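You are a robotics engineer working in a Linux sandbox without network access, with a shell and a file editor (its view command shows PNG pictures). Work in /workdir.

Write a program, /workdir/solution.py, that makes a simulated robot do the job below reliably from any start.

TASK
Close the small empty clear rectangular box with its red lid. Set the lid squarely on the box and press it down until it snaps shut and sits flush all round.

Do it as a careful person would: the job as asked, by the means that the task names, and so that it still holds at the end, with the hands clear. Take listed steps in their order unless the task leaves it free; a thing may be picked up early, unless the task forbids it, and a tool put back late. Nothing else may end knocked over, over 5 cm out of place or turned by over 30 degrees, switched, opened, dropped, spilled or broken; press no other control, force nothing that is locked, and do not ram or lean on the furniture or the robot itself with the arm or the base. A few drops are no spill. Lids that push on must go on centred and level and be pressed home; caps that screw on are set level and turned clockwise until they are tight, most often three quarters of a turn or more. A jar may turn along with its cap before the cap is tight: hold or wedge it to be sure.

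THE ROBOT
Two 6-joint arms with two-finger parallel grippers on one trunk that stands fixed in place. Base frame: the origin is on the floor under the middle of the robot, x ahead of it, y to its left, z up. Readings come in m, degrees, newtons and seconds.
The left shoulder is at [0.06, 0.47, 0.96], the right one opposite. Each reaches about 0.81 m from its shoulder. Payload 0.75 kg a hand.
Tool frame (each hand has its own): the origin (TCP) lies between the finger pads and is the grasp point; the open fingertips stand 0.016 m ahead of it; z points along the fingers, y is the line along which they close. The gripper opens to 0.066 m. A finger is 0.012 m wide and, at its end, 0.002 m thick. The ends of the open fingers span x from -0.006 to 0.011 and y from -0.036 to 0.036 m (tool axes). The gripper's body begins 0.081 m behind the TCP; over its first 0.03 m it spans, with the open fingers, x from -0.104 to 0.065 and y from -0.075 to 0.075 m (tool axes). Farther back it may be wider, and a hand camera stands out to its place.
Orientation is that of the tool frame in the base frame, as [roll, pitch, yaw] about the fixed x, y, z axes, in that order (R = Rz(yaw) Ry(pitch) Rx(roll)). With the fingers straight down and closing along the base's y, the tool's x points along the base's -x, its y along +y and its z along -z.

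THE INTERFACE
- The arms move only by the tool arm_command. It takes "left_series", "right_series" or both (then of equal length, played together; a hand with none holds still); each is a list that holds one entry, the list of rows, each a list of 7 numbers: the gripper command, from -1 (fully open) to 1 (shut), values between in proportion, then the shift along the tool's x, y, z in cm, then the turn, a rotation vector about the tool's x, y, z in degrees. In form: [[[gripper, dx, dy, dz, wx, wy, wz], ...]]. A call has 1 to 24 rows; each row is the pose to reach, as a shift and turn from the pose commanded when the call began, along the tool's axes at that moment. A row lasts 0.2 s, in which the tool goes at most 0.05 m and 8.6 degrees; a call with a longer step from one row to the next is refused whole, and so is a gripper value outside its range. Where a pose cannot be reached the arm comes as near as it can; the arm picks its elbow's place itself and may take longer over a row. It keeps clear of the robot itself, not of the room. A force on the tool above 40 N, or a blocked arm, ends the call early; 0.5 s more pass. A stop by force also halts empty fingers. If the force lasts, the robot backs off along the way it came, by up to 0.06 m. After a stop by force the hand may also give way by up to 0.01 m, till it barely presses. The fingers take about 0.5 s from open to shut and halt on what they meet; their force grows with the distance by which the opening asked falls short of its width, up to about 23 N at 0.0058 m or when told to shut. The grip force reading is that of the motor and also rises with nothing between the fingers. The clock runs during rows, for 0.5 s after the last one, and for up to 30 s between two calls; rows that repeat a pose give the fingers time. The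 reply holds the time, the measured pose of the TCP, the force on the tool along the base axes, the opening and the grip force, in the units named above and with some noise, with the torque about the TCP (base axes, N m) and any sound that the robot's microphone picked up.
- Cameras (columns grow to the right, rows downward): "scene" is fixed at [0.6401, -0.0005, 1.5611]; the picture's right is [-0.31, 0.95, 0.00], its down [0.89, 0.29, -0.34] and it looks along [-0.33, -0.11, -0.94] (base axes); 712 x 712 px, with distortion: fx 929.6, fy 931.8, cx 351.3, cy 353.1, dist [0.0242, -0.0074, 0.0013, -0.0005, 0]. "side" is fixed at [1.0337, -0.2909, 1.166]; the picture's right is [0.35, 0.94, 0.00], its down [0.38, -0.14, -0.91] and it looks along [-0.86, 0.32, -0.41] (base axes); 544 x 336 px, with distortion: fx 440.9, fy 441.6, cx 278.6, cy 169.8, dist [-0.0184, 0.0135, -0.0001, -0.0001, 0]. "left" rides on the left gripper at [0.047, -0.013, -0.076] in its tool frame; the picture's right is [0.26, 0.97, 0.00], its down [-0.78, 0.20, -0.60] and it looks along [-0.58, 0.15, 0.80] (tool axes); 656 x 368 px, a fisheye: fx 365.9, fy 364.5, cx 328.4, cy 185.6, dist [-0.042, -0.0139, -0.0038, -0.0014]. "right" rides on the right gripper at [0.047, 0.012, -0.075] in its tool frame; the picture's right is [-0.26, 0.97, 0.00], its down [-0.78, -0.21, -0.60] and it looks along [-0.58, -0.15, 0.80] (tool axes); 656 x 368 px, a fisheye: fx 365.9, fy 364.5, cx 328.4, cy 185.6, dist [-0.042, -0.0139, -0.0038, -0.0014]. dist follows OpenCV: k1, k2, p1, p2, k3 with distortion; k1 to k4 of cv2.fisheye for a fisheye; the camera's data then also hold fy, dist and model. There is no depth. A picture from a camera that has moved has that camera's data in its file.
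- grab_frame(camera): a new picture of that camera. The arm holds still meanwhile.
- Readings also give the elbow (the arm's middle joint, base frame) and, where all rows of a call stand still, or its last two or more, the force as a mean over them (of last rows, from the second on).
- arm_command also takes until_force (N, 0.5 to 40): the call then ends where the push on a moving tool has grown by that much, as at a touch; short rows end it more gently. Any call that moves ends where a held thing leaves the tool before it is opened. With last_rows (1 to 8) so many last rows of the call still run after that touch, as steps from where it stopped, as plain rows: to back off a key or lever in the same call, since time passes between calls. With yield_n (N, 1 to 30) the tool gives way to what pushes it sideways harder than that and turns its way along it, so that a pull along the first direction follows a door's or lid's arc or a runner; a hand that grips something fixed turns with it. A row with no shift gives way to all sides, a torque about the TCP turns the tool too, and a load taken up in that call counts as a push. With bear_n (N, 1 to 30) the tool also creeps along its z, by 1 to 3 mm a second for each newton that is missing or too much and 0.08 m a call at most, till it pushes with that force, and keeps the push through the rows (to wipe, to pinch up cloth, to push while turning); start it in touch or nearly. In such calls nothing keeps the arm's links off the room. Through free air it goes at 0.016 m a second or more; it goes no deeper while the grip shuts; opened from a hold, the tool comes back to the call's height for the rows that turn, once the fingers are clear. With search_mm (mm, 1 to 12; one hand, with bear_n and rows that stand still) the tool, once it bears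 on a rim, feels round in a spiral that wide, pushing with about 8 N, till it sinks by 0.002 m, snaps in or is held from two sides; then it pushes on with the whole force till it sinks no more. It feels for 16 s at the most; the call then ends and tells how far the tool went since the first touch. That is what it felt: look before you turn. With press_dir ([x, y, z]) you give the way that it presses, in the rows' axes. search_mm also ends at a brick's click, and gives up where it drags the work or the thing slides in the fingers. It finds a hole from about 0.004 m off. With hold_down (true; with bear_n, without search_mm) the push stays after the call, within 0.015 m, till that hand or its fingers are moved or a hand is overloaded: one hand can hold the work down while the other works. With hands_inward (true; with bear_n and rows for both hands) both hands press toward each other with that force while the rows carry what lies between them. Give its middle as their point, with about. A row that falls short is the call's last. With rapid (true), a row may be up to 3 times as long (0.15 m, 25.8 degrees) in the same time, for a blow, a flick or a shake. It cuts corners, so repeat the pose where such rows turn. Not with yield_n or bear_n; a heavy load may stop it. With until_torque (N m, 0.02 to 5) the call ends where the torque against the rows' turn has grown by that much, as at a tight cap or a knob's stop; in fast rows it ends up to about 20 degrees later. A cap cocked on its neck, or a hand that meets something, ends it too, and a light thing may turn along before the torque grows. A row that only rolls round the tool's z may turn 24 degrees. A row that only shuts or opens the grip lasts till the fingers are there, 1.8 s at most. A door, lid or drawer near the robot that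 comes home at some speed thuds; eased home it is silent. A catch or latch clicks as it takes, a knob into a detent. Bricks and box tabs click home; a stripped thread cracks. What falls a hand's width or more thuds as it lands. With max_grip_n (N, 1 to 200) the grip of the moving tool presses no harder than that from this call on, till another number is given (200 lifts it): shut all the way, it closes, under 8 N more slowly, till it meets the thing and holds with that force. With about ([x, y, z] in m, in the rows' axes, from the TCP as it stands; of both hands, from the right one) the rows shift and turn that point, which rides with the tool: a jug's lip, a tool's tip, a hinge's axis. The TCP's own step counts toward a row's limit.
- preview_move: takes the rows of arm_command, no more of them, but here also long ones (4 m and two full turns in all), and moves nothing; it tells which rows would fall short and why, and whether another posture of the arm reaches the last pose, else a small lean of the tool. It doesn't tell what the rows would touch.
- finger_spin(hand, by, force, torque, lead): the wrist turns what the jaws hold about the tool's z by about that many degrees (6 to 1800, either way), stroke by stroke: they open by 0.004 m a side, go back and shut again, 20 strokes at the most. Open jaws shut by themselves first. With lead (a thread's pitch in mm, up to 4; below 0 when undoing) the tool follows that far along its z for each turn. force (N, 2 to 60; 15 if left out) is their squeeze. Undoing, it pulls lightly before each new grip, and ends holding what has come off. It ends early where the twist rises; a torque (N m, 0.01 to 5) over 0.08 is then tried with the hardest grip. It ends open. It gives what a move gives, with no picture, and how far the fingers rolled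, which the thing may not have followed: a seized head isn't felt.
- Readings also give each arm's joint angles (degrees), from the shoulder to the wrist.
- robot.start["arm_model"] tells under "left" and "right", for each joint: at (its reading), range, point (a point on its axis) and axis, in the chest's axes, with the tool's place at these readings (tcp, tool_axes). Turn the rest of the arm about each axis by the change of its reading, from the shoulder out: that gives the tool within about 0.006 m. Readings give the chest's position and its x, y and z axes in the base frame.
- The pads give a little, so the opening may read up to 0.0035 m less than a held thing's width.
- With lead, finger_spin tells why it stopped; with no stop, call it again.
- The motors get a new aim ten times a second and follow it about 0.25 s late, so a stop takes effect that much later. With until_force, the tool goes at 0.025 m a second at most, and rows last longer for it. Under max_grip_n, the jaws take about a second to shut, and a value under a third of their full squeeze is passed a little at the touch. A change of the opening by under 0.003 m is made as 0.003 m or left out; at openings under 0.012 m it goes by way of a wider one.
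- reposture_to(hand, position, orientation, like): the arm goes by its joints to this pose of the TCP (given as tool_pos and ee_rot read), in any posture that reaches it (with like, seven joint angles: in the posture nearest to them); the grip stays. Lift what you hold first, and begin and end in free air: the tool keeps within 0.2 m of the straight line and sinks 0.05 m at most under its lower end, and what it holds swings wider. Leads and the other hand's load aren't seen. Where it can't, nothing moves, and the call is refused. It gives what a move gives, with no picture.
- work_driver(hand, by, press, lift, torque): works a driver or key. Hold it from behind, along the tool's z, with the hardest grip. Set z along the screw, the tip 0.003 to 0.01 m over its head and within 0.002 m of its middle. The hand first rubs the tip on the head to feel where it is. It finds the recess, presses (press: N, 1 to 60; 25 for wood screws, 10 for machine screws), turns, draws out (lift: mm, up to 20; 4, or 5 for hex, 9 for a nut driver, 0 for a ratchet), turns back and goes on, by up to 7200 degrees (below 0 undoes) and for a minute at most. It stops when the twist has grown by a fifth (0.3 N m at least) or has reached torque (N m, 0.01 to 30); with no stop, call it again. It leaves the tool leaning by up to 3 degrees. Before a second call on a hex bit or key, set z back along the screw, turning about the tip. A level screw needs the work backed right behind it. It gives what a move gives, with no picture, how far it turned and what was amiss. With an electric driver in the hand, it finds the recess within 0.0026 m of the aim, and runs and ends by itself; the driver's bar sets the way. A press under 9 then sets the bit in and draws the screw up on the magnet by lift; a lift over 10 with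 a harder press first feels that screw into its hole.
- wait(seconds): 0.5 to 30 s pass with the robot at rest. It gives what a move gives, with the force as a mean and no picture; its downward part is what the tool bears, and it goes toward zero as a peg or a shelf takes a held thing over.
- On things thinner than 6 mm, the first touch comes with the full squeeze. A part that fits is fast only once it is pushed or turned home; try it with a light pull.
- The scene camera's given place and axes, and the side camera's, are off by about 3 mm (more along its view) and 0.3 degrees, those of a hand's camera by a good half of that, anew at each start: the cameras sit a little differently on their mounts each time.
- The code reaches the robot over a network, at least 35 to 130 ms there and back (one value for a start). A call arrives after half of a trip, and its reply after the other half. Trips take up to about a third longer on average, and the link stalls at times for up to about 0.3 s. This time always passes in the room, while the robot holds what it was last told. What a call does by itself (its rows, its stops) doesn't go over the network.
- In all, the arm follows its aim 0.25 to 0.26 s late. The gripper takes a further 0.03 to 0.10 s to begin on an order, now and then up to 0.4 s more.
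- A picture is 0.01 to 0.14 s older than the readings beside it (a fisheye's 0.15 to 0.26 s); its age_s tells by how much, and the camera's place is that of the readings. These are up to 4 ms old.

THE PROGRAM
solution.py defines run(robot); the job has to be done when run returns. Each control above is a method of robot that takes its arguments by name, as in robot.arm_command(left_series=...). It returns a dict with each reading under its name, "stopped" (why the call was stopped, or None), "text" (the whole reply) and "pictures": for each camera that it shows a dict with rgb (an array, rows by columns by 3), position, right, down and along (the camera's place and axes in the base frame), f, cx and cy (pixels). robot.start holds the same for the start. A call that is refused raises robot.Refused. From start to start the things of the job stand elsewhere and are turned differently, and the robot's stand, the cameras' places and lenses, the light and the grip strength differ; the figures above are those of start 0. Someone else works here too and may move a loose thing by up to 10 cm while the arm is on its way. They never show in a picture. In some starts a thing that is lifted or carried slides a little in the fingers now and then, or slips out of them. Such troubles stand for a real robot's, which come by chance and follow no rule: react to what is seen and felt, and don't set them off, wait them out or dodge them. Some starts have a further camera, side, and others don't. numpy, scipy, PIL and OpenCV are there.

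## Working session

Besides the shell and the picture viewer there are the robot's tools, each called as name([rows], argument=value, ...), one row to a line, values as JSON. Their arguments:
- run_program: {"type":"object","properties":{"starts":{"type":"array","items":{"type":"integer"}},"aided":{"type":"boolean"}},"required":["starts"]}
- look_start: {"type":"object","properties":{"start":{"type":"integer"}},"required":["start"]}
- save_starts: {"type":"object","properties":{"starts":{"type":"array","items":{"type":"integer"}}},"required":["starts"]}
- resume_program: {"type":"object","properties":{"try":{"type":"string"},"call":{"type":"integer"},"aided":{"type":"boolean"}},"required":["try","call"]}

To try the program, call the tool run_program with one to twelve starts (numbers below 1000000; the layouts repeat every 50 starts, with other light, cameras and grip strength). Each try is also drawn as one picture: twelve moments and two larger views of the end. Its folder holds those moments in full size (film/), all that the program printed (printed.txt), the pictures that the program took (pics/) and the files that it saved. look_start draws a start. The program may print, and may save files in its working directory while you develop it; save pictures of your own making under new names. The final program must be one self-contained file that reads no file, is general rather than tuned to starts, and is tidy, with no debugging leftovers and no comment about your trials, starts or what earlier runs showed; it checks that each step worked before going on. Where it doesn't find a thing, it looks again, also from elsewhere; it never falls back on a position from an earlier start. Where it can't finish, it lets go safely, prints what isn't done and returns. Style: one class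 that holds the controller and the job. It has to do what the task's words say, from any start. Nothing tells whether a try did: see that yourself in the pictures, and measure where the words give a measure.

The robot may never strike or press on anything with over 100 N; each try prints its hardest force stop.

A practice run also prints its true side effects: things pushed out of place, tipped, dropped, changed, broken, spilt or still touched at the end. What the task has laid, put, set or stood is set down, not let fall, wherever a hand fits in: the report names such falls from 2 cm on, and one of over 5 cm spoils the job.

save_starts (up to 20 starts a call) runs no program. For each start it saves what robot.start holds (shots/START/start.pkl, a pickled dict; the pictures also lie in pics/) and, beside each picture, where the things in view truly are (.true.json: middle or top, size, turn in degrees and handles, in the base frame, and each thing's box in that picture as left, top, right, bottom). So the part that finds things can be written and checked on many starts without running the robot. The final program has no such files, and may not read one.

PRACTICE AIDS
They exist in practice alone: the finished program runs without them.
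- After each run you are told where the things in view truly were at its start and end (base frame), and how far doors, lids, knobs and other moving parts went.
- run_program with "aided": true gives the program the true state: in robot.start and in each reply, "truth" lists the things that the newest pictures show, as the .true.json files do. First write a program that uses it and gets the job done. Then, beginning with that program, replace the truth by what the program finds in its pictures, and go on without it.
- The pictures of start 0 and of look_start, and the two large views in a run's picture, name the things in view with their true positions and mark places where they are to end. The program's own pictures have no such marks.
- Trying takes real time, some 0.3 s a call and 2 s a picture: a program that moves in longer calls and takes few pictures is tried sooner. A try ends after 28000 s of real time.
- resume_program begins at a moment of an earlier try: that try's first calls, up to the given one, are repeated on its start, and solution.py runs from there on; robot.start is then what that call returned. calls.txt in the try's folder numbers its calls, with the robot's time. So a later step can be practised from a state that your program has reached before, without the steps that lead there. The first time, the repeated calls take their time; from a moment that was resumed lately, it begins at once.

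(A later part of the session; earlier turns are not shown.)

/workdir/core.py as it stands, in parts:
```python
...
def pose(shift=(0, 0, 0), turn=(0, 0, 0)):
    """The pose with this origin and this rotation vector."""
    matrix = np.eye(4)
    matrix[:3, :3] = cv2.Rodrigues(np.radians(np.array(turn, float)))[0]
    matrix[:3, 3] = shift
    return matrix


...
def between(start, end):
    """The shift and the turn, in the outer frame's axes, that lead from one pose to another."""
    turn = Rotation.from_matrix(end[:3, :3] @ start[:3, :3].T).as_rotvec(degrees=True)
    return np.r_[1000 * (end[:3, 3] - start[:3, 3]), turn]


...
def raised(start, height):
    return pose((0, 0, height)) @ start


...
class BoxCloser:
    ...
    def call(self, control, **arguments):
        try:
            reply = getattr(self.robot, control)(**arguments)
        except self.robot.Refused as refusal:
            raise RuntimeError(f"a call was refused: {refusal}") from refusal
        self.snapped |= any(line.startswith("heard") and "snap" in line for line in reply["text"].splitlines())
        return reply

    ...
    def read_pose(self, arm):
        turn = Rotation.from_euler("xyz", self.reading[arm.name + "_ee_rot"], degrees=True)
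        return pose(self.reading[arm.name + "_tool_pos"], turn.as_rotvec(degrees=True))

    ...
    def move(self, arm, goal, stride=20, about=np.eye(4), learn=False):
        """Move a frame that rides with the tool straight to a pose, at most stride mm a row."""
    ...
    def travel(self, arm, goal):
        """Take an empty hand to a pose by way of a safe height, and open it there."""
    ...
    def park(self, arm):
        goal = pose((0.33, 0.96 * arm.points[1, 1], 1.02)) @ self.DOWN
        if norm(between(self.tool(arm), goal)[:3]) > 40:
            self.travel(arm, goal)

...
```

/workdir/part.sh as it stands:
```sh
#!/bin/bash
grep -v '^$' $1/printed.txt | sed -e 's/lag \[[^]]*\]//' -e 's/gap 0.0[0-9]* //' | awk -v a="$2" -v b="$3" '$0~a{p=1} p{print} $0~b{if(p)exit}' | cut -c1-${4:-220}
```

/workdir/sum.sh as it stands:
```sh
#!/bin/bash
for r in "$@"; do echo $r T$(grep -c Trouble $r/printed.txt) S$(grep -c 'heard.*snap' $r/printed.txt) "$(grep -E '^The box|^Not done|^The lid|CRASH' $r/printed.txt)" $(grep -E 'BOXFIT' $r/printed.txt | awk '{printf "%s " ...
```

```bash
cd /workdir && ./sum.sh runs/034_*; python3 st2.py runs/034_*; for r in 364 414 464 514; do echo "--- $r"; grep -E '^==|Trouble|!!|plan' runs/034_start$r/printed.txt | cut -c1-160; grep -A8 'heard: snap' runs/034_start$r/printed.txt | sed -e 's/lag \[[^]]*\]//' | cut -c1-220; done
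```

```text
runs/034_start364 T0 S1 The box is shut. 0.98 0.93 lid [0.358, 0.073, 0.779] 165.0 t0
runs/034_start414 T1 S1 The box is shut. 0.98 0.91 lid [0.348, 0.077, 0.779] 165.0 t0
runs/034_start464 T3 S1 The box is shut. 1.00 0.91 0.91 0.93 lid [0.357, 0.065, 0.779] 168.0 t0
runs/034_start514 T11 S0 Not done: the lid has not snapped onto the box. lid [0.35, -0.1, 0.738] -180.0 t0
034_start464  l p  12 tip -80.7  -9.4 | rel    0   0 z  8 t 6 y 0 push   6   1 | rel    0   0 z  2 t 2 y 0 push  12  -2 | rel    0   0 z  2 t 3 y 0 push  13  -3 | rel    0   0 z  0 t 0 y 0 push  14  -4
034_start464  l p  18 tip -81.1  -8.9 | rel   -3  -2 z 16 t 8 y 0 push   5  -2 | rel   -1  -0 z 14 t 5 y 0 push   8  -4 | rel    0  -1 z 10 t 2 y 0 push  12  -6 | rel   -1  -4 z  7 t 9 y-3 push  13  -3
034_start364  l p  18 tip -79.5  -6.0 | rel   -1  -0 z 16 t 9 y 1 push   1   0 | rel    0   0 z  9 t 4 y 0 push   6  -0 | rel    0  -1 z  2 t 2 y 0 push  10  -2 | rel    0   0 z  0 t 0 y 0 push  10  -0
034_start414  l p  27 tip -79.0  -8.8 | rel   -2  -1 z 15 t10 y 0 push   5   1 | rel   -0   1 z  8 t 5 y 0 push   8   0 | rel    1   0 z  0 t 0 y 0 push  10   1 | rel    0   0 z  0 t 0 y-1 push  13   3
--- 364
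== survey call 0 t 0.0
== pick call 3 t 6.7
  plan inf 4.5 s
== pull_box call 3 t 6.7
== survey call 13 t 37.0
== pick call 14 t 37.0
  plan 13.6 right [ 0.3453 -0.106   0.7311] rpy [  0.   0. 180.] 10 4.5 s
== take call 14 t 37.0 right [ 0.3453 -0.106   0.7311] rpy [  0.   0. 180.] 10 0.0 0.003
== deliver call 41 t 83.1 right
== hand_over call 42 t 83.1 right [ 0.3528 -0.0278  0.8407] rpy [  0. -10. 140.] left 18
== carry call 42 t 83.1 right [ 0.3528 -0.0278  0.8407] rpy [  0. -10. 140.]
== take call 48 t 93.9 left [ 0.3541 -0.0286  0.8401] rpy [  0.2  10.2 -40.1] 18 0.001 0.0015
== let_go call 63 t 115.2 right
== deliver call 68 t 128.1 left
== put call 69 t 128.1 left [0.367  0.0694 0.7707] rpy [  0.    0.  -14.5]
== carry call 69 t 128.1 left [0.3657 0.0698 0.8415] rpy [  0.  -10.  -14.5]
== let_go call 84 t 153.3 left
== survey call 86 t 157.2
== press call 89 t 163.2
   !! 98 heard: snap
== survey call 101 t 187.3
   !! 98 heard: snap
    98 l err [ 4.2 -5.9 12.8 -1.5 -0.9  0.2] q [50. 33. 96.  3. 30.  0.] F [1.0, -4.0, 17.3] gap 0.0   box [0.384, 0.07, 0.75] -14.0 t0 lid [0.384, 0.07, 0.779] 166.0 t0
    99 l err [ 3.7 -4.6 12.9 -1.2 -1.   0.3] q [50. 34. 95.  2. 31.  1.] F [-5.6, 7.4, 15.3] gap 0.0   box [0.385, 0.068, 0.75] -14.0 t0 lid [0.385, 0.068, 0.779] 166.0 t0
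    100 l err [ 6.9 -5.5 13.3 -1.5 -1.2  0.3] q [ 54.  29. 105.  -1.  26.   8.] F [10.5, -11.0, 1.1] gap 0.0   box [0.359, 0.072, 0.75] -15.0 t0 lid [0.359, 0.072, 0.779] 165.0 t0
    101 l err [-0.1 -0.4  2.9 -0.2 -0.1  0.4] q [ 55.  24. 105.  -1.  32.   7.] F [-0.6, 1.4, -9.4] gap 0.0   box [0.358, 0.073, 0.75] -15.0 t0 lid [0.358, 0.073, 0.779] 165.0 t0
== survey call 101 t 187.3
    102 l err [-1.1  0.1  2.3  0.   0.   0.1] q [55. 14. 97. -1. 50.  7.] F [-0.4, 0.3, -9.4] gap 0.0   box [0.358, 0.073, 0.75] -15.0 t0 lid [0.358, 0.073, 0.779] 165.0 t0
    103 l err [-1.4 -0.1  4.5 -1.1 -0.8  0.3] q [  3. -17. 115.   1.  81.   3.] F [10.4, -2.2, 1.8] gap 0.066   box [0.358, 0.073, 0.75] -15.0 t0
  [104] lid scene share 1.00 [0.3534 0.0679 0.7711] rpy [  2.5  -0.7 165.5] d [-0.6  1.9 -9.1 -2.3  1.3  0.6]  box [0.358, 0.073, 0.75] -15.0 t0
--- 414
== survey call 0 t 0.0
== pick call 3 t 6.5
  plan inf 2.2 s
== pull_box call 3 t 6.5
== survey call 13 t 34.5
== pick call 14 t 34.5
  plan 16.1 right [ 0.3505 -0.0986  0.7219] rpy [   0.     0.  -179.9] 10 1.6 s
== take call 14 t 34.5 right [ 0.3505 -0.0986  0.7219] rpy [   0.     0.  -179.9] 10 0.0 0.003
== deliver call 31 t 63.9 right
== hand_over call 32 t 63.9 right [ 0.3594 -0.0179  0.8339] rpy [  0.   0. 140.] left 18
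== carry call 32 t 63.9 right [ 0.3594 -0.0179  0.8339] rpy [  0.   0. 140.]
   !! 33 stopped in row 6 (right hand): the held thing left the tool; the commanded pose is now the measured one
Trouble: the right arm was stopped: stopped in row 6 (right hand): the held thing left the tool; the commanded pose is now the measured one
== recover call 33 t 67.3
== let_go call 33 t 67.3 right
== survey call 38 t 80.8
== pick call 39 t 80.8
  plan 13.9 right [ 0.3433 -0.0981  0.7219] rpy [   0.     0.  -179.9] 10 2.8 s
== take call 39 t 80.8 right [ 0.3433 -0.0981  0.7219] rpy [   0.     0.  -179.9] 10 0.0 0.003
== deliver call 56 t 110.9 right
== hand_over call 57 t 110.9 right [ 0.3552 -0.0187  0.8339] rpy [  0. -10. 140.] left 18
== carry call 57 t 110.9 right [ 0.3552 -0.0187  0.8339] rpy [  0. -10. 140.]
== take call 63 t 121.2 left [ 0.3547 -0.0195  0.8326] rpy [ -0.   10.1 -40.2] 18 0.001 0.0015
== let_go call 76 t 138.3 right
== deliver call 81 t 150.4 left
== put call 82 t 150.4 left [0.3717 0.0781 0.7639] rpy [  0.    0.  -14.6]
== carry call 82 t 150.4 left [0.371  0.0783 0.8347] rpy [  0.  -10.  -14.6]
== let_go call 98 t 175.3 left
== survey call 100 t 178.9
== press call 103 t 185.0
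   !! 112 heard: snap
== survey call 115 t 207.9
   !! 112 heard: snap
    112 l err [ 3.6 -4.5 12.3 -1.4 -0.9  0.1] q [50. 33. 96.  2. 30.  2.] F [3.2, -4.1, 14.5] gap 0.0   box [0.386, 0.074, 0.75] -14.0 t0 lid [0.386, 0.074, 0.779] 165.0 t0
    113 l err [ 3.2 -5.2 12.4 -1.3 -1.   0.2] q [50. 34. 95.  1. 30.  2.] F [-8.5, 10.2, 12.6] gap 0.0   box [0.387, 0.07, 0.75] -14.0 t0 lid [0.387, 0.07, 0.779] 166.0 t0
    114 l err [ 3.9 -4.6 13.  -1.7 -1.1 -0.1] q [ 54.  28. 106.  -2.  25.   9.] F [8.7, -9.1, 0.9] gap 0.0   box [0.348, 0.077, 0.75] -15.0 t0 lid [0.348, 0.077, 0.779] 165.0 t0
    115 l err [-0.6 -0.2 -1.1 -0.3  0.   0.2] q [ 54.  24. 105.  -1.  32.   9.] F [0.2, -2.0, -9.0] gap 0.0   box [0.348, 0.077, 0.75] -15.0 t0 lid [0.348, 0.077, 0.779] 165.0 t0
== survey call 115 t 207.9
    116 l err [ 0.2  0.5 -2.4  0.   0.1  0.1] q [54. 15. 98. -1. 48.  8.] F [-0.4, -0.7, -8.8] gap 0.0   box [0.348, 0.077, 0.75] -15.0 t0 lid [0.348, 0.077, 0.779] 165.0 t0
    117 l err [-0.8  0.6 -0.9 -0.4 -0.3  0.3] q [  4. -16. 115.   0.  81.   4.] F [13.8, -1.5, 3.0] gap 0.066   box [0.348, 0.077, 0.75] -15.0 t0 lid [0.348, 0.077, 0.779] 165.0 t0
  [118] lid scene share 1.00 [0.3479 0.0798 0.7639] rpy [ -0.5  -0.7 165.2] d [-0.1 -0.2 -9.5  0.7  0.6  0.2]  box [0.348, 0.077, 0.75] -15.0 t0 lid [0.348, 0.077, 0.779] 165.0 t0
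--- 464
== survey call 0 t 0.0
== pick call 3 t 6.5
  plan inf 1.9 s
== pull_box call 3 t 6.5
== survey call 13 t 34.4
== pick call 14 t 34.4
  plan 23.5 right [ 0.3545 -0.0912  0.7157] rpy [  0.    0.  179.9] 10 2.1 s
== take call 14 t 34.4 right [ 0.3545 -0.0912  0.7157] rpy [  0.    0.  179.9] 10 0.0 0.003
== deliver call 34 t 68.3 right
== hand_over call 35 t 68.3 right [ 0.3598 -0.0134  0.8304] rpy [  0.   0. 140.] left 14
== carry call 35 t 68.3 right [ 0.3598 -0.0134  0.8304] rpy [  0.   0. 140.]
== take call 41 t 79.4 left [ 0.3604 -0.0144  0.8292] rpy [ -0.1  -0.3 -40.1] 14 0.001 0.0015
Trouble: the fingers get too little of the tab
== recover call 74 t 124.0
== let_go call 74 t 124.0 left
== deliver call 78 t 133.4 right
== hand_over call 79 t 133.4 right [0.3626 0.0258 0.8304] rpy [  0. -10. 120.] left 14
== carry call 79 t 133.4 right [0.3626 0.0258 0.8304] rpy [  0. -10. 120.]
== take call 85 t 141.2 left [0.3629 0.0259 0.8288] rpy [ -0.1   9.9 -60.1] 14 0.001 0.0015
Trouble: the fingers get too little of the tab
== recover call 125 t 194.7
== let_go call 125 t 194.7 left
== deliver call 129 t 203.6 right
== hand_over call 130 t 203.6 right [0.3637 0.0478 0.8304] rpy [  0. -10. 100.] left 14
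== carry call 130 t 203.6 right [0.3637 0.0478 0.8304] rpy [  0. -10. 100.]
== take call 137 t 212.4 left [0.365  0.0455 0.8299] rpy [ -0.2   9.9 -80. ] 14 0.001 0.0015
Trouble: the fingers get too little of the tab
== recover call 171 t 257.6
== let_go call 171 t 257.6 left
== deliver call 175 t 267.9 right
== hand_over call 176 t 267.9 right [0.3664 0.0604 0.8304] rpy [  0. -10. 100.] left 14
== carry call 176 t 267.9 right [0.3664 0.0604 0.8304] rpy [  0. -10. 100.]
== take call 183 t 275.8 left [0.3667 0.0608 0.8306] rpy [ -0.1  10.  -79.9] 14 0.001 0.0015
== let_go call 216 t 321.2 right
== deliver call 221 t 333.1 left
== put call 222 t 333.1 left [0.3643 0.077  0.7604] rpy [  0.    0.  -12.7]
== carry call 222 t 333.1 left [0.3676 0.0762 0.8312] rpy [  0.  -10.  -12.7]
== let_go call 239 t 361.6 left
== survey call 241 t 365.4
== pick call 244 t 371.3
  plan 19.8 left [0.3852 0.0772 0.765 ] rpy [ 14.3  -5.4 -14.8] 10 2.2 s
== take call 244 t 371.3 left [0.3852 0.0772 0.765 ] rpy [ 14.3  -5.4 -14.8] 10 0.001 0.002
== deliver call 259 t 396.0 left
== put call 260 t 396.0 left [0.3696 0.0805 0.7604] rpy [  0.    0.  -12.6]
== carry call 260 t 396.0 left [0.3776 0.0787 0.8312] rpy [ -0.  -10.  -12.6]
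== let_go call 277 t 421.1 left
== survey call 279 t 424.8
== press call 282 t 430.6
   !! 293 heard: snap
== survey call 296 t 456.9
   !! 293 heard: snap
    293 l err [ 4.2 -7.2 16.1 -1.7 -1.3 -0.2] q [50. 36. 90.  2. 33.  2.] F [-3.0, 3.1, 15.9] gap 0.0   box [0.4, 0.059, 0.75] -11.0 t0 lid [0.4, 0.059, 0.779] 169.0 t0
    294 l err [ 3.6 -4.5 12.  -1.2 -0.9 -0.2] q [50. 37. 89.  2. 34.  2.] F [-12.4, 12.7, 13.0] gap 0.0   box [0.401, 0.057, 0.75] -11.0 t0 lid [0.401, 0.057, 0.779] 169.0 t0
    295 l err [ 6.3 -4.4 13.2 -1.5 -1.2  0.2] q [ 55.  30. 102.  -3.  27.  11.] F [10.8, -10.5, 0.4] gap 0.0   box [0.358, 0.065, 0.75] -11.0 t0 lid [0.358, 0.065, 0.779] 168.0 t0
    296 l err [-1.   0.1 -1.3  0.2 -0.  -0.1] q [ 55.  26. 102.  -2.  34.  10.] F [-0.9, 1.8, -9.3] gap 0.0   box [0.357, 0.065, 0.75] -11.0 t0 lid [0.357, 0.065, 0.779] 168.0 t0
== survey call 296 t 456.9
    297 l err [-0.3 -0.9 -1.2 -0.1 -0.1  0. ] q [55. 17. 95. -1. 49. 10.] F [0.1, -0.5, -9.9] gap 0.0   box [0.357, 0.065, 0.75] -11.0 t0 lid [0.357, 0.065, 0.779] 168.0 t0
    298 l err [-1.9 -2.6  0.9 -1.  -0.8 -0.2] q [  4. -17. 115.   1.  81.   3.] F [13.6, -2.1, 2.0] gap 0.066   box [0.357, 0.065, 0.75] -11.0 t0
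  [299] lid scene share 1.00 [0.3616 0.0758 0.7578] rpy [  1.1   3.9 167. ] d [  3.6   3.8 -12.1  -1.9  -3.6  -1.1]  box [0.357, 0.065, 0.75] -11.0 t0
--- 514
== survey call 0 t 0.0
== pick call 3 t 6.2
  plan inf 3.3 s
== pull_box call 3 t 6.2
== survey call 13 t 35.5
== pick call 14 t 35.5
  plan 10.7 right [ 0.3623 -0.0985  0.7254] rpy [0.  0.  0.1] 10 2.4 s
== take call 14 t 35.5 right [ 0.3623 -0.0985  0.7254] rpy [0.  0.  0.1] 10 0.0 0.003
   !! 18 right hand out of reach, approached as far as the arm can: row 4 (row 4: the arm would meet the robot's body; short by 0.007 m and 0.0 degrees)
   !! 19 right hand out of reach, approached as far as the arm can: row 1 (row 1: the arm would meet the robot's body; short by 0.005 m and 1.0 degrees)
Trouble: something holds the right arm back
== recover call 22 t 52.0
== survey call 24 t 58.6
== pick call 25 t 58.6
  plan 10.7 right [ 0.3623 -0.0985  0.7261] rpy [0.  0.  0.1] 14 1.4 s
== take call 25 t 58.6 right [ 0.3623 -0.0985  0.7261] rpy [0.  0.  0.1] 14 0.0 0.003
   !! 30 right hand out of reach, approached as far as the arm can: row 3 (row 3: the arm would meet the robot's body; short by 0.005 m and 0.0 degrees)
Trouble: something holds the right arm back
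== recover call 33 t 75.7
== survey call 35 t 82.3
== pick call 36 t 82.3
  plan 14.7 right [ 0.3622 -0.0985  0.7267] rpy [0.  0.  0.2] 10 3.2 s
== take call 36 t 82.3 right [ 0.3622 -0.0985  0.7267] rpy [0.  0.  0.2] 10 0.0 0.003
Trouble: something holds the right arm back
== recover call 44 t 101.3
== survey call 46 t 107.7
== pick call 47 t 107.7
  plan 14.7 right [ 0.3623 -0.0985  0.7267] rpy [0.  0.  0.2] 14 2.0 s
== take call 47 t 107.7 right [ 0.3623 -0.0985  0.7267] rpy [0.  0.  0.2] 14 0.0 0.003
Trouble: something holds the right arm back
== recover call 55 t 126.3
== survey call 57 t 132.9
== pick call 58 t 132.9
  plan 18.7 right [ 0.3623 -0.0984  0.7269] rpy [0.  0.  0.2] 10 2.9 s
== take call 58 t 132.9 right [ 0.3623 -0.0984  0.7269] rpy [0.  0.  0.2] 10 0.0 0.003
Trouble: something holds the right arm back
== recover call 66 t 151.9
== survey call 68 t 158.5
== pick call 69 t 158.5
  plan 18.8 right [ 0.3622 -0.0985  0.7269] rpy [0.  0.  0.2] 14 2.2 s
== take call 69 t 158.5 right [ 0.3622 -0.0985  0.7269] rpy [0.  0.  0.2] 14 0.0 0.003
Trouble: something holds the right arm back
== recover call 77 t 177.0
== survey call 79 t 183.6
== pick call 80 t 183.6
  plan 22.7 right [ 0.3623 -0.0985  0.7269] rpy [0.  0.  0.2] 10 3.2 s
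== take call 80 t 183.6 right [ 0.3623 -0.0985  0.7269] rpy [0.  0.  0.2] 10 0.0 0.003
Trouble: something holds the right arm back
== recover call 88 t 202.9
== survey call 90 t 209.5
== pick call 91 t 209.5
  plan 22.7 right [ 0.3623 -0.0985  0.7269] rpy [0.  0.  0.2] 14 2.5 s
== take call 91 t 209.5 right [ 0.3623 -0.0985  0.7269] rpy [0.  0.  0.2] 14 0.0 0.003
Trouble: something holds the right arm back
== recover call 99 t 228.4
== survey call 101 t 235.0
== pick call 102 t 235.0
  plan 26.7 right [ 0.3621 -0.0985  0.7269] rpy [0.  0.  0.2] 10 3.6 s
== take call 102 t 235.0 right [ 0.3621 -0.0985  0.7269] rpy [0.  0.  0.2] 10 0.0 0.003
Trouble: something holds the right arm back
== recover call 110 t 254.8
== survey call 112 t 261.3
== pick call 113 t 261.3
  plan 26.8 right [ 0.3621 -0.0985  0.7269] rpy [0.  0.  0.2] 14 3.1 s
== take call 113 t 261.3 right [ 0.3621 -0.0985  0.7269] rpy [0.  0.  0.2] 14 0.0 0.003
Trouble: something holds the right arm back
== recover call 121 t 281.0
== survey call 123 t 287.6
== pick call 124 t 287.6
  plan 30.7 right [ 0.3622 -0.0985  0.7269] rpy [0.  0.  0.1] 10 3.8 s
== take call 124 t 287.6 right [ 0.3622 -0.0985  0.7269] rpy [0.  0.  0.1] 10 0.0 0.003
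Trouble: something holds the right arm back
== recover call 132 t 307.5
```

```bash
cd /workdir && ./part.sh runs/034_start514 '== pick call 14' '== recover call 22' 200;  ./part.sh runs/034_start514 '== pick call 36' '== recover call 44' 200; echo; ./part.sh runs/034_start464 '== hand_over call 35' '== recover call 74' 200
```

```text
== pick call 14 t 35.5
  plan 10.7 right [ 0.3623 -0.0985  0.7254] rpy [0.  0.  0.1] 10 2.4 s
== take call 14 t 35.5 right [ 0.3623 -0.0985  0.7254] rpy [0.  0.  0.1] 10 0.0 0.003
    15 r err [-1.  -1.  -1.7 -0.2  0.1  0. ] q [ 66.  13.  98. -10.  65.  69.] F [-5.1, -12.7, -0.3]   box [0.372, 0.075, 0.75] -15.0 t0 lid [0.35, -0.1, 0.738] -180.0 t0
    16 r err [ 0.7 -0.1 -0.1  0.2  0.   0.3] q [ 66.  26. 106. -13.  44.  74.] F [0.8, 4.0, 5.6]   box [0.372, 0.075, 0.75] -15.0 t0 lid [0.35, -0.1, 0.738] -180.0 t0
  [17] lid right share 0.99 [ 0.3519 -0.0959  0.7311] rpy [-0.  -1.3  0.3] d [-10.5   2.5   5.7  -0.   -1.3   0.2]  box [0.372, 0.075, 0.75] -15.0 t0 lid [0.35, -0.1, 0.738] -180.0 t0
     cal right [-1.4  0.5 -0.4  0.9 -0.1 -1.7] rest [-4.2  0.4  1.4 -0.   0.7 -0.1]
   !! 18 right hand out of reach, approached as far as the arm can: row 4 (row 4: the arm would meet the robot's body; short by 0.007 m and 0.0 degrees)
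    18 r err [ 4.3 -0.   8.5  0.1  0.1  0.1] q [ 68.  30. 108. -16.  39.  79.] F [2.4, 2.7, 5.7]  
   !! 19 right hand out of reach, approached as far as the arm can: row 1 (row 1: the arm would meet the robot's body; short by 0.005 m and 1.0 degrees)
    19 r err [ 3.3 -0.4  7.9  0.1  0.1  0.2] q [ 68.  30. 108. -16.  39.  79.] F [1.7, 3.2, 5.3]  
    20 r err [ 3.2 -0.5  7.1  0.1  0.1  0.2] q [ 68.  30. 108. -16.  39.  79.] F [1.1, 4.5, 5.0]  
    21 r err [ 3.5 -1.5  5.9  0.3  0.1 -0.2] q [ 68.  30. 108. -16.  38.  80.] F [1.3, 3.7, 4.7]  
    22 r err [ 6.4  2.7  8.7  0.8 -0.6 -0.3] q [ 68.  30. 108. -17.  38.  81.] F [-4.0, -11.2, 3.2]  
Trouble: something holds the right arm back
== recover call 22 t 52.0
== pick call 36 t 82.3
  plan 14.7 right [ 0.3622 -0.0985  0.7267] rpy [0.  0.  0.2] 10 3.2 s
== take call 36 t 82.3 right [ 0.3622 -0.0985  0.7267] rpy [0.  0.  0.2] 10 0.0 0.003
    37 r err [ 9.8 -1.8 22.1  0.9  0.3  0.2] q [64. 12. 95. -9. 69. 67.] F [-6.3, -13.3, -1.6]   box [0.372, 0.075, 0.75] -15.0 t0 lid [0.35, -0.1, 0.738] -180.0 t0
    38 r err [12.5  1.7 23.5  1.1 -0.  -0.1] q [ 64.  24. 105. -12.  47.  72.] F [2.1, 3.1, 5.5]   box [0.372, 0.075, 0.75] -15.0 t0 lid [0.35, -0.1, 0.738] -180.0 t0
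  [39] lid right share 0.98 [ 0.3528 -0.0968  0.7315] rpy [-0.  -1.   0.1] d [-9.4  1.7  4.8  0.  -1.  -0. ]  box [0.372, 0.075, 0.75] -15.0 t0 lid [0.35, -0.1, 0.738] -180.0 t0
     cal right [-1.2  0.6 -0.4  0.7 -0.2 -1.5] rest [-3.8  0.5  1.4 -0.   0.6 -0.1]
    40 r err [12.7  2.  24.   1.1  0.   0.1] q [ 66.  28. 107. -15.  40.  77.] F [2.2, 3.8, 5.3]  
    41 r err [ 6.2 -6.2 10.5 -0.3  0.3  0.4] q [ 67.  29. 109. -16.  39.  78.] F [0.1, -2.0, 3.9]  
    42 r err [ 9.   2.1 14.6  0.7 -0.2  0.3] q [ 67.  29. 107. -16.  39.  78.] F [-4.2, -12.3, 4.8]  
    43 r err [ 9.   1.6 13.3  1.1 -0.3  0.1] q [ 67.  29. 108. -16.  39.  79.] F [1.3, 0.2, 4.4]  
    44 r err [ 9.2  0.2 11.8  1.2 -0.5  0.1] q [ 67.  29. 108. -16.  38.  79.] F [2.6, 3.9, 4.3]  
Trouble: something holds the right arm back
== recover call 44 t 101.3

== hand_over call 35 t 68.3 right [ 0.3598 -0.0134  0.8304] rpy [  0.   0. 140.] left 14
== carry call 35 t 68.3 right [ 0.3598 -0.0134  0.8304] rpy [  0.   0. 140.]
    36 r err [ 0.6 -0.9 -0.9 -0.3 -0.1  0.3] q [  42.   55.   46.    8.   92. -139.] F [-22.3, -18.8, -0.4]   box [0.369, 0.075, 0.75] -13.0 t0 lid [0.351, -0.099, 0.849] 180.0 t11
  [37] lid right share 0.42 [ 0.3581 -0.0884  0.8291] rpy [   1.    -8.3 -178.6] d [ 1.3  0.2 -0.2 -0.6 -1.6  0.7]  box [0.369, 0.075, 0.75] -13.0 t0 lid [0.351, -0.099, 0.849] 180.0 t11
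  [37] lid right share 0.59 [ 0.3511 -0.0911  0.8285] rpy [   3.   -14.7 -177.4] d [-5.6 -2.5 -0.8 -2.8  4.8  2.5]  box [0.369, 0.075, 0.75] -13.0 t0 lid [0.351, -0.099, 0.849] 180.0 t11
  held: tip front [-86.1   1.5   2. ] rot [-4.8 -6.3 -1.9] gap 0.0489
    38 r err [ 1.4 -0.6  2.2  0.2 -0.   0.1] q [ 48.  38.  72.   0.  64. -91.] F [16.5, 16.4, -3.5]   box [0.369, 0.075, 0.75] -13.0 t0 lid [0.357, -0.018, 0.853] 138.0 t7
  [39] lid right share 0.55 [ 0.3617 -0.0153  0.8317] rpy [  0.6   2.7 140.5] d [ 0.5 -1.3 -1.2 -2.4 -1.7  0.4]  box [0.369, 0.075, 0.75] -13.0 t0 lid [0.357, -0.018, 0.853] 138.0 t7
  [39] lid right share 0.60 [ 0.3663 -0.0089  0.8312] rpy [ -9.7   1.8 133.9] d [ 5.1  5.1 -1.6  5.6 -7.8 -6. ]  box [0.369, 0.075, 0.75] -13.0 t0 lid [0.357, -0.018, 0.853] 138.0 t7
  held: tip front [-86.   -0.7   0.7] rot [ 4.9 -8.8  3.5] gap 0.0489
  [40] lid scene share 0.60 [ 0.3602 -0.0084  0.8335] rpy [ -9.7   2.1 138.1] d [-6.1  0.5  2.3 -0.2 -0.2  4.2]  box [0.369, 0.075, 0.75] -13.0 t0 lid [0.357, -0.018, 0.853] 138.0 t7
     cal right [-1.6  1.5 -0.9  6.1  0.3 -6.8] rest [ 5.8 -6.2  2.3 -1.2 -1.3 -0.5]
    41 r err [ 0.4 -1.  -0.7 -0.2 -0.2 -0.1] q [ 47.  46.  57.   1.  81. -92.] F [-18.0, -18.4, -1.6]  
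== take call 41 t 79.4 left [ 0.3604 -0.0144  0.8292] rpy [ -0.1  -0.3 -40.1] 14 0.001 0.0015
    42 l err [-2.   4.1 -3.9  0.3 -0.  -0.1] q [65. 17. 95. -7. 56. 28.] F [-4.7, 13.7, -0.1]   box [0.369, 0.075, 0.75] -13.0 t0 lid [0.36, -0.023, 0.85] 139.0 t4
    43 l err [-0.6  1.8 -0.5  0.1 -0.3 -0.4] q [65. 18. 97. -8. 52. 28.] F [0.1, -1.5, 5.6]   box [0.369, 0.075, 0.75] -13.0 t0 lid [0.36, -0.022, 0.85] 139.0 t4
  [44] lid left share 0.98 [ 0.3632 -0.016   0.8382] rpy [ -4.9  -0.7 -37.5] d [ 2.8 -1.5  9.  -4.   2.7  2.6]  box [0.369, 0.075, 0.75] -13.0 t0 lid [0.36, -0.022, 0.85] 139.0 t4
     cal left [ 1.2  0.9  0.1 -3.7  1.2 -0.1] rest [-0.7 -3.8  1.2 -0.7  0.1  0. ]
    45 l err [ 0.2 -0.3  0.3 -0.2 -0.2 -0.1] q [63. 21. 99. -3. 43. 28.] F [1.8, -2.2, 6.1]  
  [46] lid left share 0.96 [ 0.3584 -0.0168  0.828 ] rpy [ -0.3   0.  -40.4] d [-2.  -2.4 -1.2  0.   0.4 -0.3]  box [0.369, 0.075, 0.75] -13.0 t0 lid [0.361, -0.022, 0.85] 139.0 t4
     cal left [ 1.   0.7  0.2 -4.   1.2  0.1] rest [ 0.1 -3.5  1.3 -0.8 -0.1 -0. ]
    48 l err [-0.1  3.4 -3.2  0.5 -0.   0.1] q [62. 24. 99. -3. 41. 28.] F [-7.2, 12.2, 2.8]  
    49 l err [ 0.2  0.8 -0.5  0.2 -0.2 -0. ] q [62. 24. 99. -3. 41. 28.] F [-6.5, 14.5, 0.3]  
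  [50] lid left share 0.98 [ 0.3602 -0.0159  0.8292] rpy [ -0.2  -0.4 -40.1] d [-0.2 -1.4  0.1 -0.1 -0.  -0. ]  box [0.369, 0.075, 0.75] -13.0 t0 lid [0.361, -0.022, 0.85] 139.0 t4
     cal left [ 1.   0.6  0.3 -4.1  1.3  0.1] rest [ 0.4 -3.2  1.2 -0.8 -0.1 -0. ]
    51 l err [ 0.2 -0.5  0.5 -0.1 -0.1  0.1] q [62. 25. 98. -3. 41. 28.] F [-8.3, 13.8, 1.8]  
    52 l err [-1.4  0.7  0.7 -0.1  0.   0.4] q [62. 26. 97. -3. 42. 28.] F [-11.0, 15.9, 0.5]   box [0.369, 0.075, 0.75] -13.0 t0 lid [0.366, -0.027, 0.849] 139.0 t4
    53 l err [-0.7 -1.7  3.2 -0.4  0.2  0.6] q [62. 27. 96. -2. 42. 28.] F [-10.0, 14.5, 4.9]   box [0.369, 0.075, 0.75] -13.0 t0 lid [0.369, -0.029, 0.849] 139.0 t4
  [55] lid left share 0.13 [ 0.3634 -0.0168  0.8331] rpy [ -1.6   0.4 -38.9] d [ 1.7 -0.1  0.9 -0.3  1.4  0.6]  box [0.369, 0.075, 0.75] -13.0 t0 lid [0.369, -0.03, 0.848] 139.0 t4
  [55] lid left share 0.24 [ 0.3671 -0.0187  0.8333] rpy [  0.4  -2.6 -39.9] d [ 5.4 -2.1  1.1 -0.6 -2.2 -0.4]  box [0.369, 0.075, 0.75] -13.0 t0 lid [0.369, -0.03, 0.848] 139.0 t4
  held: tip front [-82.2   0.   -7. ] rot [  0. -14.   0.] gap 0.0
    57 l err [ 0.3 -0.1  1.1 -0.3 -0.1 -0. ] q [62. 24. 99. -3. 41. 28.] F [8.6, -16.6, -4.4]  
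  [58] lid left share 0.98 [ 0.3615 -0.0156  0.8275] rpy [ -0.2  -0.2 -40.2] d [ 1.1 -1.1 -1.6 -0.   0.2 -0.1]  box [0.369, 0.075, 0.75] -13.0 t0 lid [0.362, -0.024, 0.849] 139.0 t4
     cal left [ 1.1  0.4  0.4 -4.3  1.4  0.4] rest [ 1.1 -3.4  0.6 -0.8 -0.2 -0. ]
    59 l err [ 0.2 -0.3  1.5 -0.3  0.2  0.2] q [62. 26. 97. -2. 41. 27.] F [-9.0, 15.8, 1.6]  
    60 l err [ 0.2 -0.2  1.5 -0.1  0.2  0.2] q [62. 26. 97. -2. 42. 27.] F [-5.9, 11.5, 2.8]  
    61 l err [-0.5 -1.  -0.2 -0.3  0.1  0.1] q [62. 26. 98. -2. 41. 27.] F [1.7, -0.8, 5.8]  
    62 l err [-1.3  0.6 -0.3  0.1  0.3  0.2] q [62. 27. 96. -2. 42. 27.] F [-12.3, 19.1, 2.1]   box [0.369, 0.075, 0.75] -13.0 t0 lid [0.369, -0.029, 0.847] 139.0 t4
    63 l err [-0.3 -0.8  0.7 -0.3  0.2  0.2] q [62. 27. 95. -2. 42. 26.] F [-10.8, 17.4, 7.1]   box [0.369, 0.075, 0.75] -13.0 t0 lid [0.372, -0.032, 0.846] 139.0 t4
  [65] lid left share 0.00 [ 0.3627 -0.0176  0.8298] rpy [ -0.5  -0.4 -39.8] d [0. 0. 0. 0. 0. 0.]  box [0.369, 0.075, 0.75] -13.0 t0 lid [0.372, -0.033, 0.846] 139.0 t4
  [65] lid left share 0.22 [ 0.3683 -0.021   0.832 ] rpy [  0.1  -2.8 -40.2] d [ 5.6 -3.4  2.2 -1.1 -2.2 -0.5]  box [0.369, 0.075, 0.75] -13.0 t0 lid [0.372, -0.033, 0.846] 139.0 t4
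  held: tip front [-82.2   0.   -7. ] rot [  0. -14.   0.] gap 0.0
    67 l err [-1.2 -1.6 -0.4 -0.  -0.2 -0.2] q [63. 25. 98. -3. 41. 27.] F [9.2, -15.4, -3.7]  
    68 l err [-0.3  0.4 -0.5  0.3 -0.  -0.1] q [62. 25. 98. -3. 42. 27.] F [3.9, -10.6, -6.4]  
  [69] lid left share 0.96 [ 0.3597 -0.0146  0.8273] rpy [ -0.3  -0.4 -39.9] d [-0.7 -0.2 -1.8 -0.2  0.1  0.1]  box [0.369, 0.075, 0.75] -13.0 t0 lid [0.362, -0.024, 0.846] 139.0 t4
     cal left [ 1.   0.3  0.2 -4.5  1.8  0.3] rest [ 0.9 -3.4  0.3 -0.8 -0.1 -0. ]
    70 l err [ 0.  -0.7 -0.1  0.4  0.  -0.3] q [62. 26. 97. -3. 41. 27.] F [-9.0, 13.8, 3.8]  
    71 l err [-3.3  1.3  0.1  0.2  0.2 -0.1] q [62. 27. 96. -2. 42. 27.] F [-11.5, 16.6, 3.5]   box [0.369, 0.075, 0.75] -13.0 t0 lid [0.368, -0.029, 0.846] 139.0 t4
    72 l err [-2.   0.5  1.6 -0.1  0.  -0. ] q [62. 27. 96. -2. 41. 27.] F [-11.8, 15.8, 6.0]   box [0.369, 0.075, 0.75] -13.0 t0 lid [0.37, -0.031, 0.845] 138.0 t5
  [74] lid left share 0.00 [ 0.362  -0.0172  0.8307] rpy [ -0.2  -0.5 -40. ] d [0. 0. 0. 0. 0. 0.]  box [0.369, 0.075, 0.75] -13.0 t0 lid [0.371, -0.031, 0.845] 138.0 t5
  [74] lid left share 0.22 [ 0.3698 -0.0196  0.8268] rpy [  1.9   0.9 -39.7] d [ 7.7 -2.4 -3.9  2.5 -0.2  0.3]  box [0.369, 0.075, 0.75] -13.0 t0 lid [0.371, -0.031, 0.845] 138.0 t5
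  held: tip front [-82.2   0.   -7. ] rot [  0. -14.   0.] gap 0.0
Trouble: the fingers get too little of the tab
== recover call 74 t 124.0
```

View /workdir/runs/034_start514/film.png

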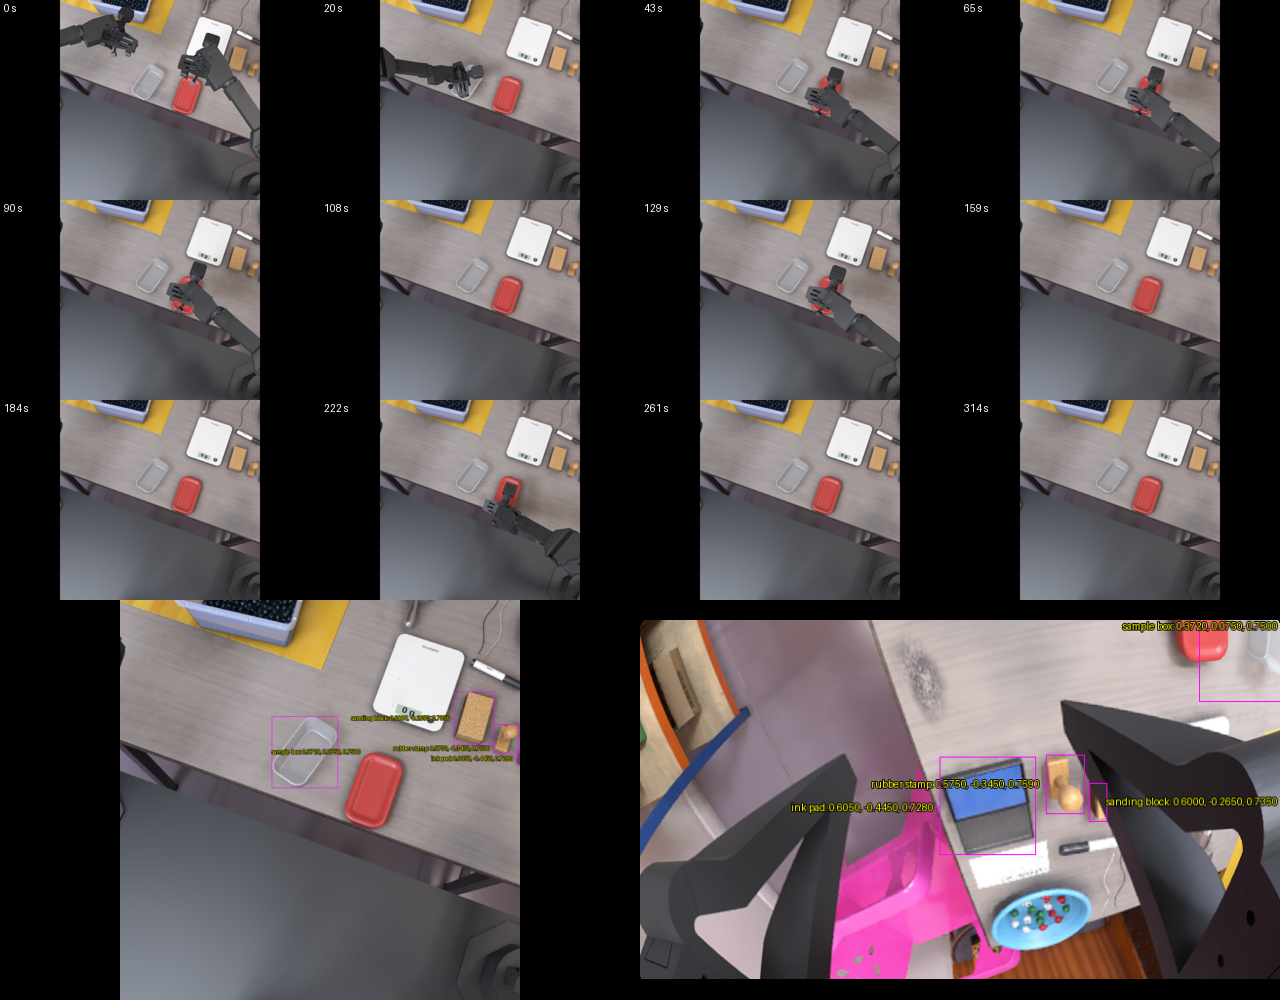

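```bash
cd /workdir && grep -c "out of reach" runs/0[12]*/printed.txt runs/03*/printed.txt | grep -v ':0'; grep -h "out of reach" runs/0*/printed.txt | sed -e 's/.*(row [0-9]*: //' -e 's/short by.*//' | sort | uniq -c; grep -l "preview_move\|reposture" *.py runs/*/calls.txt 2>/dev/null | head; grep -h -i -A3 "preview\|reposture" runs/00*/printed.txt | cut -c1-300 | head -40
```

```text
runs/016_start7/printed.txt:1
runs/020_start3/printed.txt:3
runs/028_start212/printed.txt:1
runs/034_start514/printed.txt:3
      1 the arm can't take that pose from this posture; 
      7 the arm would meet the robot's body; 
runs/003_start2/calls.txt
runs/011_start0/calls.txt
runs/017_start7/calls.txt
```

```bash
cd /workdir && ./part.sh runs/034_start464 '== take call 14' '== hand_over call 35' 200; ls runs/034_start464/pics | head -30
```

```text
== take call 14 t 34.4 right [ 0.3545 -0.0912  0.7157] rpy [  0.    0.  179.9] 10 0.0 0.003
    16 r err [-0.5 -0.2 -2.9 -0.3  0.3 -0. ] q [  41.   41.   56.    7.   91. -139.] F [-19.1, -16.0, -3.0]   box [0.369, 0.075, 0.75] -13.0 t0 lid [0.35, -0.1, 0.738] 180.0 t0
    17 r err [-1.9  0.3 -3.7 -0.5  0.3 -0.1] q [  42.   57.   49.    7.   82. -140.] F [-16.5, -15.4, 3.7]   box [0.369, 0.075, 0.75] -13.0 t0 lid [0.35, -0.1, 0.738] 180.0 t0
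  [18] lid right share 0.86 [ 0.3517 -0.0998  0.7234] rpy [  1.7   2.1 179.2] d [-2.8 -8.5  7.8 -1.8 -2.  -0.8]  box [0.369, 0.075, 0.75] -13.0 t0 lid [0.35, -0.1, 0.738] 180.0 t0
     cal right [-0.4  1.1 -0.6  2.2 -0.6 -1.7] rest [ 6.  -3.7  0.6 -0.2 -0.8 -0.1]
    19 r err [-2.   1.6 -4.6  0.2  0.4  0.4] q [  42.   58.   54.    5.   75. -139.] F [6.2, 5.1, 2.8]  
    20 r err [-1.5 -1.  -4.7 -0.3  0.5  0.2] q [  42.   58.   54.    4.   75. -139.] F [6.8, 6.2, -8.1]  
    21 r err [-0.2 -0.6  0.6 -0.4  0.3 -0. ] q [  42.   58.   54.    4.   76. -139.] F [16.5, 15.5, -6.9]  
  [22] lid right share 0.77 [ 0.3543 -0.0916  0.7191] rpy [  -0.    -0.2 -180. ] d [-0.3 -0.3  0.7  0.   0.2  0.1]  box [0.369, 0.075, 0.75] -13.0 t0 lid [0.35, -0.1, 0.738] 180.0 t0
     cal right [-0.4  1.1 -0.7  2.1 -0.6 -1.6] rest [ 5.6 -3.7  1.2 -0.2 -0.7 -0.1]
    24 r err [ 2.8  1.6  3.1  0.3 -0.7 -0.1] q [  42.   59.   55.    4.   72. -139.] F [4.5, 3.4, 4.1]  
    25 r err [-0.3  0.1 -0.3 -0.1  0.2 -0.2] q [  42.   59.   55.    5.   73. -139.] F [2.5, 2.7, 3.0]  
  [26] lid right share 0.62 [ 0.356  -0.0934  0.7154] rpy [   1.5    3.9 -178.8] d [ 1.4 -2.1 -3.  -1.4 -3.9  1.2]  box [0.369, 0.075, 0.75] -13.0 t0 lid [0.35, -0.1, 0.738] 180.0 t0
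     cal right [-1.4  1.6 -1.   5.4  0.6 -2.5] rest [ 9.4 -4.5  1.9 -0.3 -1.5 -0.1]
    27 r err [ 0.5 -0.9  0.8  0.3  0.  -0.1] q [  44.   56.   60.    1.   68. -138.] F [18.9, 17.4, -7.5]  
    28 r err [ 1.2  1.1  1.2  0.4 -0.1  0.1] q [  44.   56.   60.    1.   68. -138.] F [-9.5, -10.3, 2.8]  
    29 r err [-2.6 -0.2 -0.7 -0.4  0.2  0.1] q [  44.   56.   60.    1.   69. -137.] F [-10.7, -10.6, 3.4]  
    30 r err [ 3.7  1.6  2.2  0.1 -0.5  0.1] q [  44.   55.   62.    1.   67. -137.] F [18.4, 17.0, -6.9]   box [0.369, 0.075, 0.75] -13.0 t0 lid [0.35, -0.1, 0.738] 180.0 t0
    31 r err [ 2.5  1.4  2.6  0.2 -0.6  0.2] q [  45.   55.   63.    1.   66. -137.] F [17.7, 17.6, -7.8]   box [0.369, 0.075, 0.75] -13.0 t0 lid [0.35, -0.1, 0.738] 180.0 t0
  [33] lid right share 0.61 [ 0.3552 -0.0877  0.7188] rpy [ -0.1   2.5 179.5] d [ 2.   1.2 -1.8 -0.3 -2.1 -0.6]  box [0.369, 0.075, 0.75] -13.0 t0 lid [0.349, -0.098, 0.739] -179.0 t0
  held: tip front [-80.8   0.3  -7.1] rot [ -0.3 -12.1   0.6] gap 0.0489
    34 r err [ 0.7  1.   0.9  0.2 -0.1  0.1] q [  45.   53.   63.    1.   68. -137.] F [11.0, 11.2, -8.1]  
== deliver call 34 t 68.3 right
  [35] lid right share 0.53 [ 0.3562 -0.0873  0.7357] rpy [   0.8    1.7 -179.5] d [ 0.2 -0.6  1.2 -1.2  0.9  0.9]  box [0.369, 0.075, 0.75] -13.0 t0 lid [0.349, -0.097, 0.755] -179.0 t0
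  [35] lid right share 0.52 [ 0.3527 -0.0864  0.7373] rpy [ -1.5  -4.2 178.9] d [-3.3  0.3  2.9  1.2  6.8 -0.7]  box [0.369, 0.075, 0.75] -13.0 t0 lid [0.349, -0.097, 0.755] -179.0 t0
  held: tip front [-80.6   1.   -6.9] rot [ -1.5 -11.1  -0.3] gap 0.0489
== hand_over call 35 t 68.3 right [ 0.3598 -0.0134  0.8304] rpy [  0.   0. 140.] left 14
000_left.json
000_left.png
000_right.json
000_right.png
000_scene.json
000_scene.png
000_side.json
000_side.png
004_scene.json
004_scene.png
008_left.json
008_left.png
019_scene.json
019_scene.png
024_right.json
024_right.png
029_right.json
029_right.png
034_right.json
034_right.png
043_right.json
043_right.png
045_right.json
045_right.png
048_right.json
048_right.png
050_right.json
050_right.png
051_scene.json
051_scene.png
```

```bash
cd /workdir && grep -n -i "preview\|reposture" runs/003_start2/calls.txt runs/011_start0/calls.txt runs/017_start7/calls.txt | head -5; cat > solution.py <<'EOF'
import sys, traceback
sys.path.insert(0,'/workdir')
def run(robot):
    import dev, numpy as np
    from core import between, pose, raised
    from scipy.spatial.transform import Rotation
    d = dev.Dev(robot); arm = d.arms[0]
    def show(tag): print(tag, 'read-aim', np.round(between(arm.aim, d.read_pose(arm)),1), 't', d.reading['time_s'])
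    def resync():
        n = arm.name
        r = d.call('reposture_to', hand=n, position=list(d.reading[n+'_tool_pos']), orientation=list(d.reading[n+'_ee_rot']), like=list(d.reading[n+'_joint angles']))
        arm.aim = d.read_pose(arm); d.reading = r; print(r['text']); show('resync')
    try:
        d.table = 0.72
        d.park(d.arms[1]); d.park(arm); show('park')
        goal = pose((0.30,-0.1,0.78)) @ pose(turn=(0,-10,0)) @ d.DOWN
        d.travel(arm, goal); show('there')
        for k in range(12):
            d.move(arm, pose((-0.035-0.003*k,0,0)) @ goal); show('in %d'%k)
        print(d.reading['text'])
        d.move(arm, goal); show('back')
        resync()
        d.move(arm, raised(goal,0.05)); d.move(arm, goal); show('there again')
        d.park(arm); show('park')
        resync()
        d.travel(arm, goal); show('there')
    except Exception: print('CRASH', traceback.format_exc())
    print('\n'*3000)
EOF
```

```text
runs/003_start2/calls.txt:13:13 8.7 s preview_move
runs/011_start0/calls.txt:113:113 72.2 s preview_move
runs/011_start0/calls.txt:114:114 72.4 s preview_move
runs/011_start0/calls.txt:115:115 72.5 s preview_move
runs/011_start0/calls.txt:116:116 72.6 s preview_move
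```

run_program(starts=[514], aided=true)

```text
start 514: the program ran to its end; ended at 49 s after 25 calls; force stops 0; side effects: none; picture: runs/035_start514/film.png
truly, at the start (base frame, m): sample box middle [0.336, 0.082, 0.75], turned -12.0 degrees; lid middle [0.35, -0.1, 0.738], turned -180.0 degrees; kitchen scale tare button middle [0.559, -0.17, 0.739], slid to -0.0 (shut 0.0, open 0.002); sanding block middle [0.6, -0.265, 0.735], turned -178.0 degrees; kitchen scale middle [0.645, -0.115, 0.729], turned -90.0 degrees; rubber stamp middle [0.575, -0.345, 0.759], turned -180.0 degrees; storage box middle [0.743, 0.345, 0.788], turned -174.0 degrees
truly, at the end (base frame, m): sample box middle [0.336, 0.082, 0.75], turned -12.0 degrees; lid middle [0.35, -0.1, 0.738], turned -180.0 degrees; kitchen scale tare button middle [0.559, -0.17, 0.739], slid to -0.0 (shut 0.0, open 0.002); sanding block middle [0.6, -0.265, 0.735], turned -178.0 degrees; kitchen scale middle [0.645, -0.115, 0.729], turned -90.0 degrees; rubber stamp middle [0.575, -0.345, 0.759], turned -180.0 degrees; ink pad middle [0.605, -0.445, 0.728], turned -90.0 degrees
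truly, parts that move: kitchen scale tare button slides from 0 (shut) to 2 (open) mm: -0 at the start, -0 to -0 on the way, -0 at the end
```

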